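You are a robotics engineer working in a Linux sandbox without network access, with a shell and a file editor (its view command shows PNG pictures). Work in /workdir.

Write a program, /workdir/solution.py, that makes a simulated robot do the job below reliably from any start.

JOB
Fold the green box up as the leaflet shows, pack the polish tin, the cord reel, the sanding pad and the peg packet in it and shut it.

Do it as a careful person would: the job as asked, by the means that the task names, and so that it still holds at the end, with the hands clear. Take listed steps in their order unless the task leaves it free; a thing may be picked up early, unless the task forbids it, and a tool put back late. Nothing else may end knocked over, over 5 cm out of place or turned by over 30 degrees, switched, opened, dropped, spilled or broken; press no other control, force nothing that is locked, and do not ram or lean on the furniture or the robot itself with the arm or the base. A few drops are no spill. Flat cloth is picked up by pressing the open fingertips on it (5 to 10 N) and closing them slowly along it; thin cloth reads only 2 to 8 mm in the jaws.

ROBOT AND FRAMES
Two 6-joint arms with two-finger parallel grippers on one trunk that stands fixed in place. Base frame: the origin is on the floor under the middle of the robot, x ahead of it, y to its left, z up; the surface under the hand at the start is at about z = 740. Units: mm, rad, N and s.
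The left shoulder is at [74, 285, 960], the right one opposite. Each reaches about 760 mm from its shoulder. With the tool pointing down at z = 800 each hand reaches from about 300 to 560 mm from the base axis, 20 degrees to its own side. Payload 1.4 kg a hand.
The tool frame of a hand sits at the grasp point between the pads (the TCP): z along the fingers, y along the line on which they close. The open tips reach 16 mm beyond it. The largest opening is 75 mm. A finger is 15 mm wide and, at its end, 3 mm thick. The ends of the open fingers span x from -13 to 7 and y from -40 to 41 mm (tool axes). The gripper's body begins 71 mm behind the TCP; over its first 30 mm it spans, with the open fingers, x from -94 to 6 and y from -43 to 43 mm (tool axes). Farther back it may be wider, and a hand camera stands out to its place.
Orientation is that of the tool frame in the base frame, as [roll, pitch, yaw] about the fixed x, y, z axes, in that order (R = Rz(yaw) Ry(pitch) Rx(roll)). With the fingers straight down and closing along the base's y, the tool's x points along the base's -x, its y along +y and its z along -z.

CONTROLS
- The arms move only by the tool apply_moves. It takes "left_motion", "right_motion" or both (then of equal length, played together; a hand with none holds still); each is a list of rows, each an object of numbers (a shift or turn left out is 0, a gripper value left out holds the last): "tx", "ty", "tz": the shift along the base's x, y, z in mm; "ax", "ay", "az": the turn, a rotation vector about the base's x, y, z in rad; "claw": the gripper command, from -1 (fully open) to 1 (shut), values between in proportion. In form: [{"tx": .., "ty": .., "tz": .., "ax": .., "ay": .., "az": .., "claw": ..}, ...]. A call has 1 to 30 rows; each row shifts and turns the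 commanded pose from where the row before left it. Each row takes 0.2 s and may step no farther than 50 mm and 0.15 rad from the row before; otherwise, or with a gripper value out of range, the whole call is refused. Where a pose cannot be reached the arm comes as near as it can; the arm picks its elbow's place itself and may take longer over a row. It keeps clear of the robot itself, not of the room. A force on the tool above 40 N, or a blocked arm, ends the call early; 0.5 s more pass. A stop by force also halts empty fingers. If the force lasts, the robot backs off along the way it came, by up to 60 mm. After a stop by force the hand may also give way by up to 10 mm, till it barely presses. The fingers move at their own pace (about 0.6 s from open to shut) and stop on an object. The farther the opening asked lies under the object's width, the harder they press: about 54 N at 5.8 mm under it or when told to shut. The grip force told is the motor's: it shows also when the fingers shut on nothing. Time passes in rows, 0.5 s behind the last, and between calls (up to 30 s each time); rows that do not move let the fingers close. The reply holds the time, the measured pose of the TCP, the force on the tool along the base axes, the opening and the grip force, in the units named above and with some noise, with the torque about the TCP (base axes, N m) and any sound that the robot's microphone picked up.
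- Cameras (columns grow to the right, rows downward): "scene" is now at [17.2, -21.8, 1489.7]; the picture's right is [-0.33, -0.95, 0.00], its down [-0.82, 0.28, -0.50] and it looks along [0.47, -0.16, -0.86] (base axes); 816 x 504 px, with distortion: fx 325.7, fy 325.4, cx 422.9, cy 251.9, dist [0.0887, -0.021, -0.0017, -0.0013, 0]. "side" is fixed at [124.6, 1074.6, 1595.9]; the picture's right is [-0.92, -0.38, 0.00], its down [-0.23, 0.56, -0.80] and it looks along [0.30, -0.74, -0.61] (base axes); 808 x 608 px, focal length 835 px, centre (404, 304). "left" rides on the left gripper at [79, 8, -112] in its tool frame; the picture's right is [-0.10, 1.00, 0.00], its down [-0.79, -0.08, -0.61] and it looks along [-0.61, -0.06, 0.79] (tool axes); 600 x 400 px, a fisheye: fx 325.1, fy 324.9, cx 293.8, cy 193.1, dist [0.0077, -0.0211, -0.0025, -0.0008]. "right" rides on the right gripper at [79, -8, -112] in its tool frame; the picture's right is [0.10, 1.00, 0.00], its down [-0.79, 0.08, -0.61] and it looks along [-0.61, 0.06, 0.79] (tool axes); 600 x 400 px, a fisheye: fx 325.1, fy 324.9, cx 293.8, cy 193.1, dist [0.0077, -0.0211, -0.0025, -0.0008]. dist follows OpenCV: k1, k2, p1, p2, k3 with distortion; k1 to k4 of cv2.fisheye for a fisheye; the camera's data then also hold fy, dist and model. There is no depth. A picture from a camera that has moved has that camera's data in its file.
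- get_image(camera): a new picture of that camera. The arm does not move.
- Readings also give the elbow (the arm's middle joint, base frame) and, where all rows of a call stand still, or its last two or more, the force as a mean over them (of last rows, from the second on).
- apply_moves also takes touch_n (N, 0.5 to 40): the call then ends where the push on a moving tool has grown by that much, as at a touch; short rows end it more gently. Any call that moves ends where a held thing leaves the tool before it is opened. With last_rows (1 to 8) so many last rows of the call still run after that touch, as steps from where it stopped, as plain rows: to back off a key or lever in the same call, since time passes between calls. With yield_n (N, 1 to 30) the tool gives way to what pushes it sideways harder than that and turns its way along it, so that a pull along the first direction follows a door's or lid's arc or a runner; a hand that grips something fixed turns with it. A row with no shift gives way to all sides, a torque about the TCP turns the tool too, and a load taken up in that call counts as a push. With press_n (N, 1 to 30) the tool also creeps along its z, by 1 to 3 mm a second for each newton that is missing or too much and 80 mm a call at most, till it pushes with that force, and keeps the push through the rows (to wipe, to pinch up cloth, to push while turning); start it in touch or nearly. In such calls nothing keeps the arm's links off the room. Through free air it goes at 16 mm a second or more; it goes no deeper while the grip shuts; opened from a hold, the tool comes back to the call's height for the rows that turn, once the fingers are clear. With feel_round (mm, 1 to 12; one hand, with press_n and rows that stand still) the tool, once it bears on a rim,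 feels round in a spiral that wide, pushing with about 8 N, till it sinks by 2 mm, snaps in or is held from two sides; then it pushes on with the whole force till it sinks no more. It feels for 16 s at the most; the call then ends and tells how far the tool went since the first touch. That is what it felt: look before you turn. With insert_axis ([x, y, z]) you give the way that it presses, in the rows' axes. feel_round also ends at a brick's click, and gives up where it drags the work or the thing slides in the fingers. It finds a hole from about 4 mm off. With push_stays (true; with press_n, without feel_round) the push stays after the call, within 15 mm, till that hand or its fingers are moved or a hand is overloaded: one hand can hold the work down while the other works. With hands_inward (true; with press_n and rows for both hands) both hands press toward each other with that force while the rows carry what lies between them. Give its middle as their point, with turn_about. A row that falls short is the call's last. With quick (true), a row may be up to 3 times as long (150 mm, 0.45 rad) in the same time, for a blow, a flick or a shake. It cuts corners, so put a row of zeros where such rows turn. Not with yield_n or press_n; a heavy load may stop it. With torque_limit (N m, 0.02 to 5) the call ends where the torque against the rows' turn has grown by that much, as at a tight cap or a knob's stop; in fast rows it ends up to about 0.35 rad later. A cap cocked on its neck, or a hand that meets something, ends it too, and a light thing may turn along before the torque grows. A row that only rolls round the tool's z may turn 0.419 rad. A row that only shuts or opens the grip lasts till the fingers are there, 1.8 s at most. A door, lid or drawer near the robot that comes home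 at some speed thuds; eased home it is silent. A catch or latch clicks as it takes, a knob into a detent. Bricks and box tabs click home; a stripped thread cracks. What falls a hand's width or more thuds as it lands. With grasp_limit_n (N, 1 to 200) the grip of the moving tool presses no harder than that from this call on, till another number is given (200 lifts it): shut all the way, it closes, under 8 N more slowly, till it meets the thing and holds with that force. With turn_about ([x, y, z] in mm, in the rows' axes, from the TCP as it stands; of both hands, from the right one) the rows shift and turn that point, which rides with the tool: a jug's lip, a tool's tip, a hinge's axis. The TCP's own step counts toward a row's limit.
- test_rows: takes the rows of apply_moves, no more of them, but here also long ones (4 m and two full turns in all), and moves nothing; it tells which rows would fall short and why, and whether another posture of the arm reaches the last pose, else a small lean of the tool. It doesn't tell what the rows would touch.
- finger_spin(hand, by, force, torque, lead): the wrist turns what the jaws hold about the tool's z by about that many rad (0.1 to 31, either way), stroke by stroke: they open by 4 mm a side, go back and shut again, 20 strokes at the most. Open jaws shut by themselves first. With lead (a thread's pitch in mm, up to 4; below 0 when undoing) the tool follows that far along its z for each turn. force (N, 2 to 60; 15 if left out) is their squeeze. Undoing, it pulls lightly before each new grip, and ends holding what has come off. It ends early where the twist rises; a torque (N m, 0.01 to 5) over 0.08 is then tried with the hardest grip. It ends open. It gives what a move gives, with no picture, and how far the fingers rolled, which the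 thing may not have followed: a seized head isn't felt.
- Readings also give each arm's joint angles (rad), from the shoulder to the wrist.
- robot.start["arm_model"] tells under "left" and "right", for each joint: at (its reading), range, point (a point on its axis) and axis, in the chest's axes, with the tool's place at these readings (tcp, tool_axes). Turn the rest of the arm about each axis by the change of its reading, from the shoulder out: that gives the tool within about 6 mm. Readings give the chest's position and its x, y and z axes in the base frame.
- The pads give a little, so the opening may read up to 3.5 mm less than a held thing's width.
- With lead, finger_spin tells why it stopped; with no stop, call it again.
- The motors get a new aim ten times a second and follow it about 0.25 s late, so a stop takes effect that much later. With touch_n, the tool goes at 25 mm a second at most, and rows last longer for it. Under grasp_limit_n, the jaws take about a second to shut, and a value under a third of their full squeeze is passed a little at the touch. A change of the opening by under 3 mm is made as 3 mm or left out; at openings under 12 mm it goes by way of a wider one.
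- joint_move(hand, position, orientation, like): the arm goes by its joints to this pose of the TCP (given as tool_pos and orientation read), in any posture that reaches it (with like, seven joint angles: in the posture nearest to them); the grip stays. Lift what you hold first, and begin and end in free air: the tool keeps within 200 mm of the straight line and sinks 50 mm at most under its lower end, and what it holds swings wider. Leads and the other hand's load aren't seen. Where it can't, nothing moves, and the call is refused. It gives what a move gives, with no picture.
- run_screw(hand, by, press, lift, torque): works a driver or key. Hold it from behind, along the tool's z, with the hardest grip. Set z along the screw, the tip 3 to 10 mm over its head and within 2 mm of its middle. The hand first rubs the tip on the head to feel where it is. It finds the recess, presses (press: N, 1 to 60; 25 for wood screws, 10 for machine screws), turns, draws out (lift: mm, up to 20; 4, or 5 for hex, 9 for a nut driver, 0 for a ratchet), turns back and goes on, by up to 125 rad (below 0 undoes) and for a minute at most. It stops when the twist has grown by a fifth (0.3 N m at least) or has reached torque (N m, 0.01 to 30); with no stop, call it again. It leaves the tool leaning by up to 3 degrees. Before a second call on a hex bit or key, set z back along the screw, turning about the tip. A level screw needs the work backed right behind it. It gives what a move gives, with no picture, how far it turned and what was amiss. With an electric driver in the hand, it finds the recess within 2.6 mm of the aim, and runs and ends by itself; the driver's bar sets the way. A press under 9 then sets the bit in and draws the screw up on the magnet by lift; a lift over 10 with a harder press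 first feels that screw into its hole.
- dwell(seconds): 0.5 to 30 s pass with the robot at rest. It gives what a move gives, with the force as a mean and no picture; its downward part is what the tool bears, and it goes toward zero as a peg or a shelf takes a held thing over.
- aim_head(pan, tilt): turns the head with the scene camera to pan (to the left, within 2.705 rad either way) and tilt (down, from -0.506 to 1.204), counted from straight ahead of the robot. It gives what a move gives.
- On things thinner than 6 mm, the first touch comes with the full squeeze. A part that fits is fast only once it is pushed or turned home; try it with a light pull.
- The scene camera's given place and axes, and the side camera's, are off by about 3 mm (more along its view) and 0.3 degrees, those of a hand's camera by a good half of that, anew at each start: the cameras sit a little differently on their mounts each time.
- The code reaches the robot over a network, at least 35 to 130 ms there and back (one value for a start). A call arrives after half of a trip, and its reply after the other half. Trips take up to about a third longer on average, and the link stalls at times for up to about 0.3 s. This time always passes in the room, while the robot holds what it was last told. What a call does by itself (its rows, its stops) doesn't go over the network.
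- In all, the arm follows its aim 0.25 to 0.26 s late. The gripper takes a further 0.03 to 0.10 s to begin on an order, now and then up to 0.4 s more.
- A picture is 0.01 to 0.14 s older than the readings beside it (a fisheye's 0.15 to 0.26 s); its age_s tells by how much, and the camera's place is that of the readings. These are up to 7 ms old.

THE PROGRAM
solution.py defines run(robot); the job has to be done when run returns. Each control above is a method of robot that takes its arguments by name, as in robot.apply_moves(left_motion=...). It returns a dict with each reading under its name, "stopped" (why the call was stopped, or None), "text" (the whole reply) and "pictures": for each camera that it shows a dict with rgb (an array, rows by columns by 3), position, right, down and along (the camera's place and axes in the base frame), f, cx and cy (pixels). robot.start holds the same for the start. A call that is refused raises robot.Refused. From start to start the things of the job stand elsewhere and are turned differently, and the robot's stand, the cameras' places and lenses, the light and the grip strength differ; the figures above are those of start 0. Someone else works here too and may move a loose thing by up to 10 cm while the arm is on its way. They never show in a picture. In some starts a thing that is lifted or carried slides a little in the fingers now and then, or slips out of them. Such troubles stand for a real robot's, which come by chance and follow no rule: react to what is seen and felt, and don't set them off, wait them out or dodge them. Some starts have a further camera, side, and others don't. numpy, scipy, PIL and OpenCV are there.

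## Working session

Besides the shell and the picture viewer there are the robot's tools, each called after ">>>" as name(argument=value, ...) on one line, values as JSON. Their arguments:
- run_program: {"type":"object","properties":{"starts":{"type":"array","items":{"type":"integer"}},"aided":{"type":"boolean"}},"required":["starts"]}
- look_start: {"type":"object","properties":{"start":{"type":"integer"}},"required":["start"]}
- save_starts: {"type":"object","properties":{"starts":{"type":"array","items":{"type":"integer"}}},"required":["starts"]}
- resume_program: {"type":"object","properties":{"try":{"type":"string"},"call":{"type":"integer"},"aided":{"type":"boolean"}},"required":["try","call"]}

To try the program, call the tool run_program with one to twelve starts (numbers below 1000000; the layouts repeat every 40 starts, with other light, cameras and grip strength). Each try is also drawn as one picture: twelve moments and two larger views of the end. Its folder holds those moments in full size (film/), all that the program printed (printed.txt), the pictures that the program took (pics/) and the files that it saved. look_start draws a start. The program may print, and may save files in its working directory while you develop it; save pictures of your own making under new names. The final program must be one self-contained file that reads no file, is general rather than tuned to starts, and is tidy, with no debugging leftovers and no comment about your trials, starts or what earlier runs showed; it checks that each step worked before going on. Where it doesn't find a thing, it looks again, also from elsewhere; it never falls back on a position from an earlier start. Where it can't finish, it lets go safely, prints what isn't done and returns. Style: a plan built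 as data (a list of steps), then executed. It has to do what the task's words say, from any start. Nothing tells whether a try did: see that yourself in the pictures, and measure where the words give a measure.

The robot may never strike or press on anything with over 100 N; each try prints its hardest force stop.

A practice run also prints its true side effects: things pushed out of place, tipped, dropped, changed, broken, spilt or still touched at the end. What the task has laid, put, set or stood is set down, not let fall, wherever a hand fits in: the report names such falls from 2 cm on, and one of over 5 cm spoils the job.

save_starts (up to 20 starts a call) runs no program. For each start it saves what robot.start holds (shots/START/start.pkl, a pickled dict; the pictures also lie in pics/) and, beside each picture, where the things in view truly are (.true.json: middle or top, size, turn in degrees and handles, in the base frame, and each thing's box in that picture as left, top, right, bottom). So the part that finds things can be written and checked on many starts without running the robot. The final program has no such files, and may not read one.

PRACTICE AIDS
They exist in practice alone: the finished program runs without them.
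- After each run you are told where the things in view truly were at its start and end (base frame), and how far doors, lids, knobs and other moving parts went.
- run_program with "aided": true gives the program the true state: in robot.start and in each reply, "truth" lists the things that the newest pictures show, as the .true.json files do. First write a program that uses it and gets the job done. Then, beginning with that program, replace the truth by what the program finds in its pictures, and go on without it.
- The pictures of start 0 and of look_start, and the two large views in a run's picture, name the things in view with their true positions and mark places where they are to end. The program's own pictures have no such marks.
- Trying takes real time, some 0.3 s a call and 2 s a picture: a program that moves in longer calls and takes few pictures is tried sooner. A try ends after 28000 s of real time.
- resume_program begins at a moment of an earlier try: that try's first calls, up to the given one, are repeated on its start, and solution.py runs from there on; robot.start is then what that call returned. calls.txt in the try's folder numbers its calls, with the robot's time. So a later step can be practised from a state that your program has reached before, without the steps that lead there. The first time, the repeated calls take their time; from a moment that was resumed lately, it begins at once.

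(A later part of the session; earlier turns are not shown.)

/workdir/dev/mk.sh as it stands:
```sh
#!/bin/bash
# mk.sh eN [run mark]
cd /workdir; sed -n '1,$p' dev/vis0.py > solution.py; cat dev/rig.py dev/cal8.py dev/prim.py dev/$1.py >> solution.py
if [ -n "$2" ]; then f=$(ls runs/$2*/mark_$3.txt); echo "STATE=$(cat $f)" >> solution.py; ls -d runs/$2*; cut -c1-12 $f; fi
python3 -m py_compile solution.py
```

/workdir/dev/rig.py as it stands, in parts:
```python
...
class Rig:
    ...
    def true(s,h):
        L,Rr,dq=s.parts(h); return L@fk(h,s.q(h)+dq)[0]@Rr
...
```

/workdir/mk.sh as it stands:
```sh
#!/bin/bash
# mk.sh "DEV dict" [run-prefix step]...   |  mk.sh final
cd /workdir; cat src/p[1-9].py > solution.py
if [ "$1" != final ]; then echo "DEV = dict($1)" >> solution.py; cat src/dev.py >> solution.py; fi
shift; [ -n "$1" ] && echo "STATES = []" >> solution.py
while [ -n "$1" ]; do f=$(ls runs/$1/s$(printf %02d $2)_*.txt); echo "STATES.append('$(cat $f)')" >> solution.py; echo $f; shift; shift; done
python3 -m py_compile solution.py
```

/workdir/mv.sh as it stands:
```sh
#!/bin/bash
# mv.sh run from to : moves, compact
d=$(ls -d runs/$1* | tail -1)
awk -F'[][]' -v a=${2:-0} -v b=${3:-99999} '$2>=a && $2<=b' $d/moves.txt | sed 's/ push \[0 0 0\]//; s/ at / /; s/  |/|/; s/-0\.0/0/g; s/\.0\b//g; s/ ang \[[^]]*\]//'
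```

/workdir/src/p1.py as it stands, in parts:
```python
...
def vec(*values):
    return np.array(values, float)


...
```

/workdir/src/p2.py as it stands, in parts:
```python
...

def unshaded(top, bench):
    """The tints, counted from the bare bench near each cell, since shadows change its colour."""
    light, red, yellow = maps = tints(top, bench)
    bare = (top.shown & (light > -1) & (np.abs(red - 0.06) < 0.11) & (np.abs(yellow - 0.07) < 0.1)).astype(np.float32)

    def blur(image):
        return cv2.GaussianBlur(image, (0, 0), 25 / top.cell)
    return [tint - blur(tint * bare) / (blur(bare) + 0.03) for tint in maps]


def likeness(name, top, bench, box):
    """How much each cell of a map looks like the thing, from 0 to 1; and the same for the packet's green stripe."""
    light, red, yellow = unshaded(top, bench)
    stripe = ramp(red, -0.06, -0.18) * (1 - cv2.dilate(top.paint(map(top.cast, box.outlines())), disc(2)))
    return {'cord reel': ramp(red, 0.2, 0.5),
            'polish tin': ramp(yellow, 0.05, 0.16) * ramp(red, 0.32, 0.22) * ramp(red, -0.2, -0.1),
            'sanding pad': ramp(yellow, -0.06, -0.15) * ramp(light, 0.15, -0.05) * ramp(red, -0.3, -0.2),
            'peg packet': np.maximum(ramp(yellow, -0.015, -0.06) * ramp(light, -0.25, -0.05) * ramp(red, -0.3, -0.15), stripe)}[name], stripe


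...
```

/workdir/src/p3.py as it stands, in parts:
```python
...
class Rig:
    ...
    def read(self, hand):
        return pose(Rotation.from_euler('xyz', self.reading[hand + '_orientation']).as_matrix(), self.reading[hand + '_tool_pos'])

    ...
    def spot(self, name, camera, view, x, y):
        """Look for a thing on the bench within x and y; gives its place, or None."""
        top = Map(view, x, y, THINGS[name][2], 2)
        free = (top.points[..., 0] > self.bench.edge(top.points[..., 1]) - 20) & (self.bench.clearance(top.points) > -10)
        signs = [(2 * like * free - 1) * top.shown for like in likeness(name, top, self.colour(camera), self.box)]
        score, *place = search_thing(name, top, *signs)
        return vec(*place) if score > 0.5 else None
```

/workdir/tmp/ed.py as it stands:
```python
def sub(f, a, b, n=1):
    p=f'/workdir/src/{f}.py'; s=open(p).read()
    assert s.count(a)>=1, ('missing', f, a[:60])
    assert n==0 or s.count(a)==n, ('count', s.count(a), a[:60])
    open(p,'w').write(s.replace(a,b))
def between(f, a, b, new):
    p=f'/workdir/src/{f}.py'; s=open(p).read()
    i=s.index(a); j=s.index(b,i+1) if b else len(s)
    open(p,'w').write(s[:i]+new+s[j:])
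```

View /workdir/tmp/a.png

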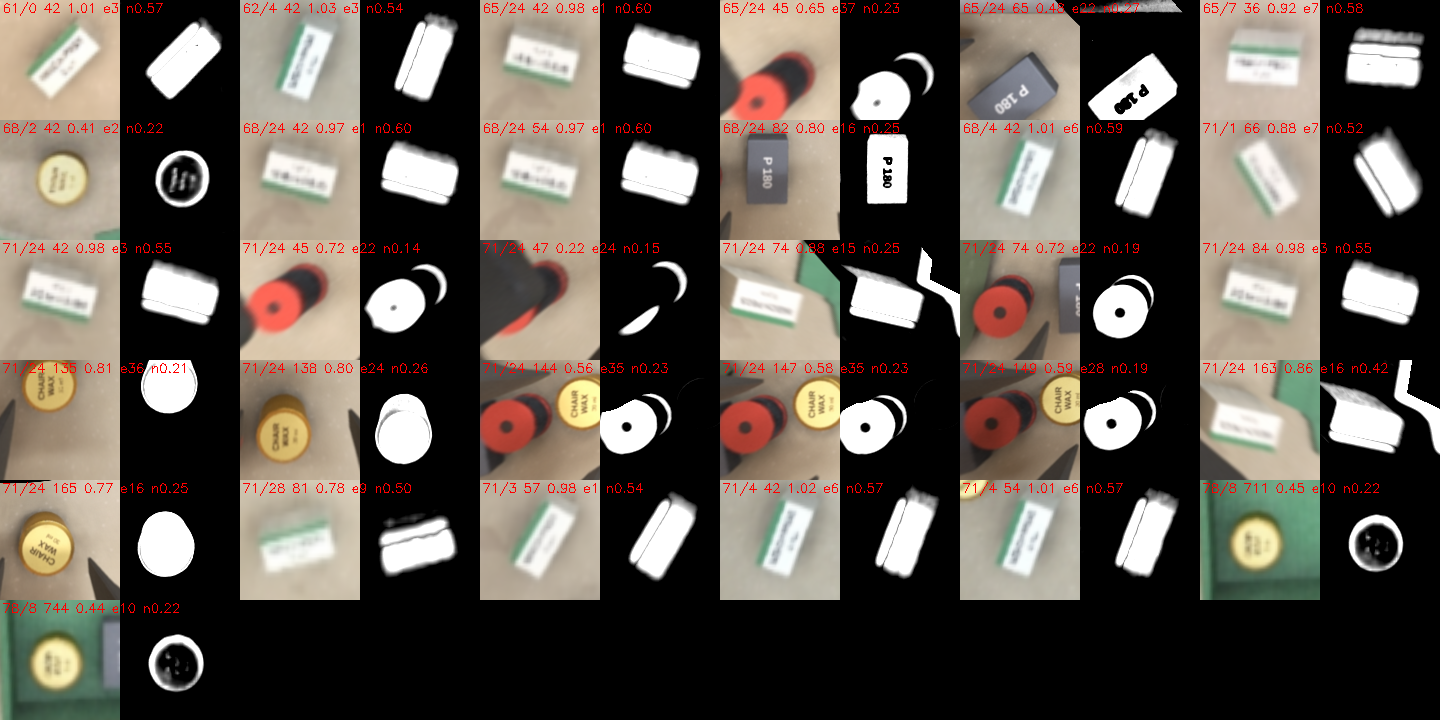

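```bash
cd /workdir; cat > /tmp/e.py <<'EOF'
exec(open('tmp/ed.py').read())
sub('p2',"    light, red, yellow = unshaded(top, bench)\n","    light, red, yellow = (unshaded if name == 'peg packet' else tints)(top, bench)\n")
sub('p3',"return vec(*place) if score > 0.5 else None","return vec(*place) if score > LEAST_FIT[name] else None")
sub('p2',"def unshaded(top","LEAST_FIT = {'peg packet': 0.63, 'sanding pad': 0.6, 'polish tin': 0.45, 'cord reel': 0.45}\n\n\ndef unshaded(top")
EOF
python3 /tmp/e.py; ./mk.sh "save=1,cheat=1,tries=2,only=6,peek=('shut',),cam='scene',holder=0" 078_start8 22
```

```text
runs/078_start8/s22_745.txt
```

>>> resume_program(try="078_start8", call=745, aided=true)

```text
start 8: the program ran to its end; ended at 1181 s after 82 calls; force stops 0; side effects: none; picture: runs/079_start8/film.png
truly, at the start (base frame, mm): green box middle [384.0, -27.0, 741.0], turned 3.0 degrees; polish tin middle [382.0, -286.0, 750.0], turned 178.0 degrees; green box inside top [384.0, -25.0, 743.0], turned 3.0 degrees; cord reel middle [547.0, -278.0, 751.0], turned 79.0 degrees; sanding pad middle [291.0, -368.0, 750.0], turned -25.0 degrees; peg packet middle [245.0, -227.0, 750.0], turned 78.0 degrees; green box left side middle [274.0, -32.0, 741.0], turned to 0.0 degrees (shut 90.0, open 0.0); green box left back ear middle [269.0, 78.0, 741.0], turned to 0.0 degrees (shut 90.0, open 0.0); green box left front ear middle [280.0, -145.0, 741.0], turned to -0.0 degrees (shut 90.0, open 0.0); green box back wall middle [379.0, 84.0, 741.0], turned to -0.0 degrees (shut 90.0, open 0.0); green box front wall middle [390.0, -138.0, 741.0], turned to -0.0 degrees (shut 90.0, open 0.0); green box wall top middle [391.0, -165.0, 741.0],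 turned to -0.0 degrees (shut 90.0, open 0.0); green box left lid wing middle [273.0, 187.0, 741.0], turned to 0.0 degrees (shut 90.0, open 0.0); green box inner wall middle [393.0, -192.0, 741.0], turned to 0.0 degrees (shut 90.0, open 0.0); green box right side middle [495.0, -21.0, 741.0], turned to 0.0 degrees (shut 90.0, open 0.0); green box lid middle [374.0, 189.0, 741.0], turned to 0.0 degrees (shut 90.0, open 0.0)
truly, at the end (base frame, mm): green box middle [372.0, 8.0, 741.0], turned 2.0 degrees; polish tin middle [411.0, -27.0, 753.0], turned -179.0 degrees; green box inside top [372.0, 10.0, 743.0], turned 2.0 degrees; sanding pad middle [403.0, 42.0, 753.0], turned 2.0 degrees; peg packet middle [334.0, -38.0, 753.0], turned 1.0 degrees; green box left back ear middle [309.0, 89.0, 766.0], turned to 89.4 degrees (shut 90.0, open 0.0); green box back wall middle [368.0, 96.0, 766.0], turned to 87.1 degrees (shut 90.0, open 0.0); green box wall top middle [376.0, -76.0, 789.0], turned to 91.6 degrees (shut 90.0, open 0.0); green work shorts middle [453.0, -714.0, 768.0], its own corners (two of the hem, then the upper outer ends) [[509.0, -660.0, 741.0], [490.0, -809.0, 741.0], [444.0, -748.0, 764.0], [387.0, -576.0, 742.0]], the middle of its top edge [456.0, -635.0, 766.0], 22% lying open; green box front wall middle [376.0, -79.0, 766.0], turned to 89.4 degrees (shut 90.0, open 0.0); green box lid flap middle [375.0, -67.0, 780.0], turned to 89.3 degrees (shut 90.0, open 0.0); green box inner wall middle [376.0, -72.0, 766.0], turned to 87.5 degrees (shut 90.0, open 0.0); green box right back ear middle [428.0, 94.0, 765.0], turned to 89.4 degrees (shut 90.0, open 0.0); green box lid middle [372.0, 15.0, 794.0], turned to 89.4 degrees (shut 90.0, open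 0.0); green box left lid wing middle [292.0, 8.0, 776.0], turned to 97.0 degrees (shut 90.0, open 0.0); green box left side middle [286.0, 4.0, 766.0], turned to 89.6 degrees (shut 90.0, open 0.0)
truly, parts that move: green box left side turns from 90 (shut) to 0 (open) degrees: 0 at the start, 0 to 89.6 on the way, 89.6 at the end; green box left back ear turns from 90 (shut) to 0 (open) degrees: 0 at the start, 0 to 91.7 on the way, 89.4 at the end; green box left front ear turns from 90 (shut) to 0 (open) degrees: -0 at the start, -0 to -0 on the way, -0 at the end; green box back wall turns from 90 (shut) to 0 (open) degrees: -0 at the start, -0.1 to 90.6 on the way, 87.1 at the end; green box front wall turns from 90 (shut) to 0 (open) degrees: -0 at the start, -0 to 89.4 on the way, 89.4 at the end; green box wall top turns from 90 (shut) to 0 (open) degrees: -0 at the start, -0 to 91.9 on the way, 91.6 at the end; green box left lid wing turns from 90 (shut) to 0 (open) degrees: 0 at the start, 0 to 98.4 on the way, 97 at the end; green box inner wall turns from 90 (shut) to 0 (open) degrees: 0 at the start, 0 to 87.5 on the way, 87.5 at the end
```

```bash
cd /workdir; grep -v "spot.*scene \[" runs/079_start8/out.txt | cut -c1-150; ./mv.sh 079 $(grep "=== 24" runs/079_start8/out.txt | tr -d '[' | cut -d']' -f1) | head -50
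```

```text
[745] === 22 pack the peg packet t=1044 real=0
[746]   track  at 373,13,2 err 4.2,-5.7,0.2 WT=92(+5) tuc=65(-5) nfe=90(-5) ffe=90(-6) sh=0.92
[751]   spot peg packet right [426.0 -368.0 0.0] err [2.0 -5.0 0.0]
[758]   track  at 373,11,3 err 4.1,-5.2,-0.4 WT=92(+5) tuc=65(-5) nfe=90(-5) ffe=90(-5) sh=0.89
[759] === 23 pack the cord reel t=1068 real=38
[760]   track  at 373,11,3 err 3.9,-5.2,-0.4 tuc=65(-5) nfe=90(-5) ffe=90(-5) sh=0.90
[765]   spot cord reel right [518.0 -338.0 0.0] err [2.0 -5.0 0.0]
[773]   track  at 373,11,3 err 3.9,-5.1,-0.5 tuc=65(-5) nfe=90(-5) ffe=90(-6) sh=0.89
[774] === 24 shut the lid t=1095 real=79
[801]   track r at 373,5,3 err 3.1,-1.5,-0.7 FW=89(-4) BW=90 lid=65 tuc=61 nfe=90(-5) nbe=92(-7) sh=0.77
[825]   track lr at 372,8,2 err 4.4,-4.9,-0.0 WT=92(+4) BW=87 lid=89 tuc=89 nfe=90(-7) nbe=89 ffe=90(-6) fbe=89(-7) fw=100(+5) sh=0.72
[825] === 25 take the hands away t=1173 real=241
[827] END t=1180 real=248
[775] R 9 [0 -114 80] miss [-3.2 0.7 -0.2] F [-4 1 0] lag 0 3 o 11.1| 373,11,3
[777] R 6 [0 -90 25] miss [1 0.1 -1.9] F [-3 0 2] lag 0 2 o 0| 373,11,3
[779] L 5 [15 306 90] miss [-1.3 -1.5 0.4] F [-2 0 0] lag 0 2 o 44.1| 373,11,3
[781] L 13 [15 298 9] miss [0.9 -1.9 0] F [0 1 1] lag 0 2 o 2.7| 373,11,3 tuc=90
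[783] L 24 [15 125 214] miss [2.5 -3.7 -0.1] F [-2 6 -2] lag 0 4 o 2.7| 373,7,3 lid=12 tuc=52
[786] L 18 [15 220 209] miss [1.9 0.1 2.4] F [-1 1 -2] lag 0 3 o 39.6| 373,7,3 lid=-1 tuc=61
[788] L 17 [0 336 55] miss [1.8 0.9 -0.9] F [0 1 1] lag 0 2 o 0| 373,7,3
[790] L 4 [0 256 55] miss [0 0.3 -0.6] F [-3 -1 1] lag 0 1 o 0| 373,7,3 BW=24
[792] L 20 [0 81 194] miss [-2.3 -0.7 2.7] F [5 2 0] lag 0 4 o 0| 373,7,3 BW=85 lid=8
[794] L 12 [0 85 104] miss [-0.3 1 -0.5] push [0 -1 0] F [0 -1 1] lag 0 2 o 60| 373,7,3 BW=89
[796] L 15 [0 90 32] miss [-2.2 0.8 1.2] push [0 -1 -2] F [-1 0 1] lag 1 6 o 67.8| 373,5,3 lid=65
[798] R 9 [0 -129 135] miss [1.3 1.1 2.5] F [0 0 -1] lag 0 3 o 29.7| 373,5,3
[802] R 3 [0 -101 123] miss [1.2 -0.2 0.1] F [1 -1 0] lag 0 1 o 29.7| 373,5,3
[804] R 16 [0 -74 56] miss [2.8 -7.6 -5] push [0 5 -1] F [0 -2 1] lag 0 3 o 29.7| 373,12,2 BW=86 lid=80 tuc=95 nbe=89
[806] R 8 [0 -74 56] miss [2.9 -4.9 1.3] push [0 2 -4] F [0 1 3] lag 1 12 o 17.7| 373,12,3 lid=86 tuc=91
[808] R 12 [0 -64 100] miss [-0.2 -0.7 -1.8] F [-3 -1 0] lag 0 2 o 0| 372,8,2
[810] R 8 [0 -62 54] miss [-0.4 -0.7 -13.7] push [0 0 -2] F [-4 -4 8] lag 1 20 o 0| 372,8,2
[813] R 4 [0 -74 120] miss [3.6 -0.5 2.1] F [1 0 -1] lag 0 4 o 0| 372,8,2 lid=89
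[815] L 5 [0 143 102] miss [1 -1.3 4.3] F [-2 0 -1] lag 0 4 o 67.5| 372,8,2
[817] L 4 [0 143 110] miss [-0.2 -1.3 4.9] F [0 0 -1] lag 0 5 o 67.5| 372,8,2
[819] L 15 [-25 391 130] miss [-1.2 1.3 2.5] F [-1 -1 -1] lag 0 3 o 74.7| 372,8,2
[821] R 13 [-50 -248 130] miss [-0.8 -1.1 -0.1] F [1 0 -1] lag 0 1 o 75| 372,8,2
[826] L 12 [-82 420 170] miss [-2.5 0.2 3.1] F [0 -2 0] lag 0 4 o 74.7 
[827] R 12 [-111 -420 170] miss [1.9 0 -0.6] F [-2 1 -1] lag 0 2 o 75 
```

```bash
cd /workdir; ls runs/079_start8/film | tail -4; python3 - <<'EOF'
import cv2,glob,numpy as np
fs=sorted(glob.glob('runs/079_start8/pics/*.png'),key=lambda f:int(f.split('/')[-1].split('_')[0]))
l=[f for f in fs if 'left' in f][-1]; r=[f for f in fs if 'right' in f][-1]; print(l,r)
cv2.imwrite('tmp/a.png',np.hstack([cv2.imread(l),cv2.imread(r)]))
EOF
```

```text
08_1151s.png
09_1163s.png
10_1170s.png
11_1181s.png
runs/079_start8/pics/886_left.png runs/079_start8/pics/887_right.png
```

View /workdir/tmp/a.png

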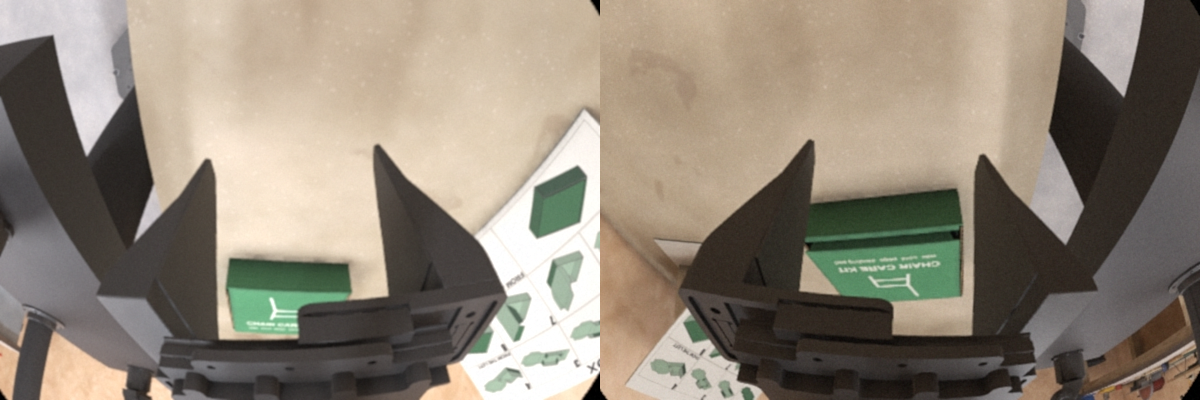

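```bash
cd /workdir; cat tmp/edge.py | head -30; python3 - <<'EOF'
import json,glob
for s in range(40):
    t={}
    for f in glob.glob(f'shots/{s}/pics/*.true.json'):
        j=json.load(open(f))
        for o in (j if isinstance(j,list) else j.get('things',j.get('truth'))): t[o['name']]=o
    b=t.get('green box'); 
    if not b: print(s,'nobox'); continue
    print(s,*[int(x) for x in b['centre'][:2]],int(b['yaw']),'|',*[f"{n.split()[1][:3]}({t[n]['centre'][0]:.0f},{t[n]['centre'][1]:.0f})" for n in ('polish tin','cord reel','sanding pad','peg packet') if n in t], *[f"L({o['centre'][0]:.0f},{o['centre'][1]:.0f})" for n,o in t.items() if 'leaflet' in n and 'centre' in o])
EOF
```

```text
exec(open('tmp/lib.py').read())
rows=[]
for run in ['071_start28','071_start4','071_start1','071_start12','071_start8','071_start5','071_start3']:
    rig=load_rig(run,2); n=[k for k,v in files(run).items() if v[2]=='scene'][3]
    view,d=load_view(run,n); e=rig.bench.line
    top=Map(view,(e[0]-40,e[0]+60),(-400,400),0,1); im=top.spread(view.rgb)
    ok=top.shown&(top.spread(view.green)<.2)
    X=top.points[...,0]-e[1]*top.points[...,1]-e[0]
    light,red,yellow=tints(top,rig.colour('scene'))
    print(run,np.round(e,2),*[int(100*np.median(light[ok&(abs(X-k)<1.5)])) for k in range(-9,37,3)])
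    rows.append(im[::-1])
Image.fromarray(np.concatenate(rows).astype(np.uint8)).save('tmp/m.png')
0 491 34 16 | tin(300,-296) ree(340,-143) pad(564,-209) pac(408,-226)
1 478 145 33 | tin(526,-293) ree(496,-125) pad(407,-238) pac(729,-161)
2 372 109 8 | tin(258,-118) ree(398,-295) pad(585,-111) pac(335,-171)
3 389 83 12 | tin(288,-312) ree(212,-73) pad(358,-189) pac(473,-190)
4 446 99 24 | tin(434,-201) ree(648,-217) pad(558,-149) pac(492,-350)
5 301 270 -10 | tin(435,-77) ree(338,-93) pad(286,9) pac(385,-195)
6 383 77 28 | tin(250,-130) ree(215,-272) pad(416,-280) pac(334,-245)
7 526 235 20 | tin(445,-45) ree(365,-15) pad(579,-75) pac(648,-225)
8 384 -27 3 | tin(382,-286) ree(547,-278) pad(291,-368) pac(245,-227)
9 405 184 17 | tin(364,-248) ree(383,-131) pad(291,-177) pac(470,-259)
10 390 202 34 | tin(468,-122) ree(533,-21) pad(536,-206) pac(385,-238)
11 435 162 -2 | tin(428,-104) ree(600,-43) pad(294,-196) pac(391,-188)
12 495 210 29 | tin(511,-243) ree(519,-69) pad(299,9) pac(341,-93)
13 482 62 2 | tin(298,-70) ree(610,-256) pad(426,-243) pac(326,-269)
14 474 129 31 | tin(400,-182) ree(389,-372) pad(486,-306) pac(528,-224)
15 478 325 21 | tin(581,-259) ree(482,-4) pad(378,-162) pac(535,-100)
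16 333 174 -13 | tin(330,-79) ree(392,-190) pad(490,-65) pac(615,-132)
17 425 162 -24 | tin(452,-180) ree(330,-320) pad(441,-312) pac(544,-187)
18 381 133 -23 | tin(529,-254) ree(353,-264) pad(508,-84) pac(643,-27)
19 510 169 41 | tin(374,-257) ree(411,-99) pad(503,-72) pac(644,-217)
20 374 291 47 | tin(316,-255) ree(410,-4) pad(308,-111) pac(578,-79)
21 374 194 6 | tin(371,-110) ree(430,-260) pad(504,-109) pac(566,-244)
22 458 135 -16 | tin(439,-268) ree(326,-139) pad(562,-139) pac(628,-36)
23 405 167 -6 | tin(316,-235) ree(295,-102) pad(424,-213) pac(494,-102)
24 472 317 171 | tin(256,90) ree(423,-244) pad(314,-87) pac(487,-91)
25 522 272 -172 | tin(540,-179) ree(428,-191) pad(414,-86) pac(494,-270)
26 325 241 9 | tin(221,-61) ree(309,-4) pad(450,1) pac(341,-133)
27 488 97 -153 | tin(382,-263) ree(390,-346) pad(380,-162) pac(583,-299)
28 491 173 3 | tin(475,-63) ree(475,-148) pad(600,-211) pac(692,-67)
29 487 184 20 | tin(384,-160) ree(373,-311) pad(551,-136) pac(538,-221)
30 479 206 7 | tin(424,-168) ree(422,-314) pad(593,-200) pac(405,-64)
31 394 139 6 | tin(342,-131) ree(561,-57) pad(668,-77) pac(436,-174)
32 475 267 -4 | tin(404,-124) ree(577,-147) pad(372,-14) pac(295,-20)
33 513 72 27 | tin(441,-151) ree(567,-348) pad(458,-376) pac(648,-152)
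34 386 184 -8 | tin(491,-195) ree(385,-249) pad(347,-160) pac(562,-327)
35 418 223 -11 | tin(318,-3) ree(444,-160) pad(490,-70) pac(400,-39)
36 410 110 -28 | tin(219,-70) ree(252,-342) pad(450,-139) pac(383,-360)
37 383 223 -23 | tin(478,-340) ree(303,-109) pad(526,-156) pac(390,-97)
38 524 33 2 | tin(320,-62) ree(386,-144) pad(431,-362) pac(417,-248)
39 402 172 -5 | tin(504,-36) ree(474,-122) pad(296,-217) pac(387,-98)
```

```bash
cd /workdir; python3 tmp/edge.py; cat tmp/fake.py | head -60
```

```text
071_start28 [328.0 -0.0] -68 -68 -68 -68 -67 -62 -45 -24 -12 -5 0 2 5 7 7 6
071_start4 [284.0 -0.0] -70 -69 -48 -10 -8 0 5 7 9 8 9 9 9 8 8 8
071_start1 [284.0 -0.0] -67 -66 -53 -13 -8 -3 0 6 8 8 8 9 9 8 8 8
071_start12 [244.0 -0.0] -57 -52 -44 -19 0 8 9 9 8 9 8 8 8 9 9 8
071_start8 [192.0 0.0] -50 -50 -51 -57 -71 -69 -31 -7 -6 -6 -6 -5 -4 -4 -4 -4
071_start5 [188.0 0.0] -64 -50 -13 -8 -7 -7 -7 -7 -7 -7 -7 -7 -7 -7 -8 -8
071_start3 [188.0 0.0] -52 -53 -45 -16 -8 -8 -8 -9 -9 -9 -9 -8 -8 -8 -7 -7
"""Kinematic dry run: a fake robot that follows its commands; reports joint room per step."""
import sys,pickle,numpy as np
src=''.join(open(f'src/p{i}.py').read() for i in (1,2,3,4,5,9)); exec(src)
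st=pickle.load(open('shots/0/start.pkl','rb'))
class Fake:
    Refused=ValueError; start=st
class B:
    def edge(s,y): return EDGE+0*y
    def clearance(s,p): return np.full(np.asarray(p).shape[:-1],500.)
def trial(x,y,yaw):
    rig=Rig(Fake()); rig.bench=B(); rig.box=Box(x=x,y=y,yaw=yaw); worst={}; cur=[None]; t=[0]
    def call(control,**k):
        for h in HANDS:
            T=rig.command[h]; rig.reading[h+'_tool_pos']=T[:3,3]; rig.reading[h+'_orientation']=Rotation.from_matrix(T[:3,:3]).as_euler('xyz')
            if h+'_motion' in k and control=='apply_moves': rig.reading[h+'_opening']=rig.last[h].opening if rig.last[h].grip and rig.last[h].opening else rig.jaws[h]
        if control=='apply_moves': t[0]+=.2*len([v for n,v in k.items() if 'motion' in n][0])+.6
        if 'stop' in str(cur[0]) or 'lock' in str(cur[0]): rig.sounds+=['c']*2
        return dict(text='',stopped=None)
    rig.call=call; rig.track=lambda *a,**k:None; rig.miss=lambda h,k:np.zeros(3)
    aim=rig.aim
    def aim2(h,key):
        q=rig.arms[h].joints(key.pose); T,p,a=forward(h,q); q=q+np.cross(a,at(T,key.tip)-p)@key.push/1000/STIFFNESS
        m=np.degrees(np.minimum(q-LOW,HIGH-q)); k=(cur[0],h[0])
        if m.min()<worst.get(k,(99,))[0]: worst[k]=(m.min(),m.argmin(),at(inv(rig.box.frame),key.p).round())
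        return aim(h,key)
    rig.aim=aim2; globals()['place_box']=lambda *a:None
    for title,step,*a in PLAN[5:]:
        if step is pack: continue
        cur[0]=title
        try: step(rig,*a)
        except Trouble as e: print('  trouble',title,e)
    print((x,y,yaw),'time',round(t[0]))
    for k,w in worst.items():
        if w[0]<3: print('    ',k,round(w[0],1),'joint',w[1],w[2])
EDGE=190
for a in ((360,-10,4),(360,30,-4),(399,30,4),(399,-10,-4),(421,10,0)): trial(*a)
```

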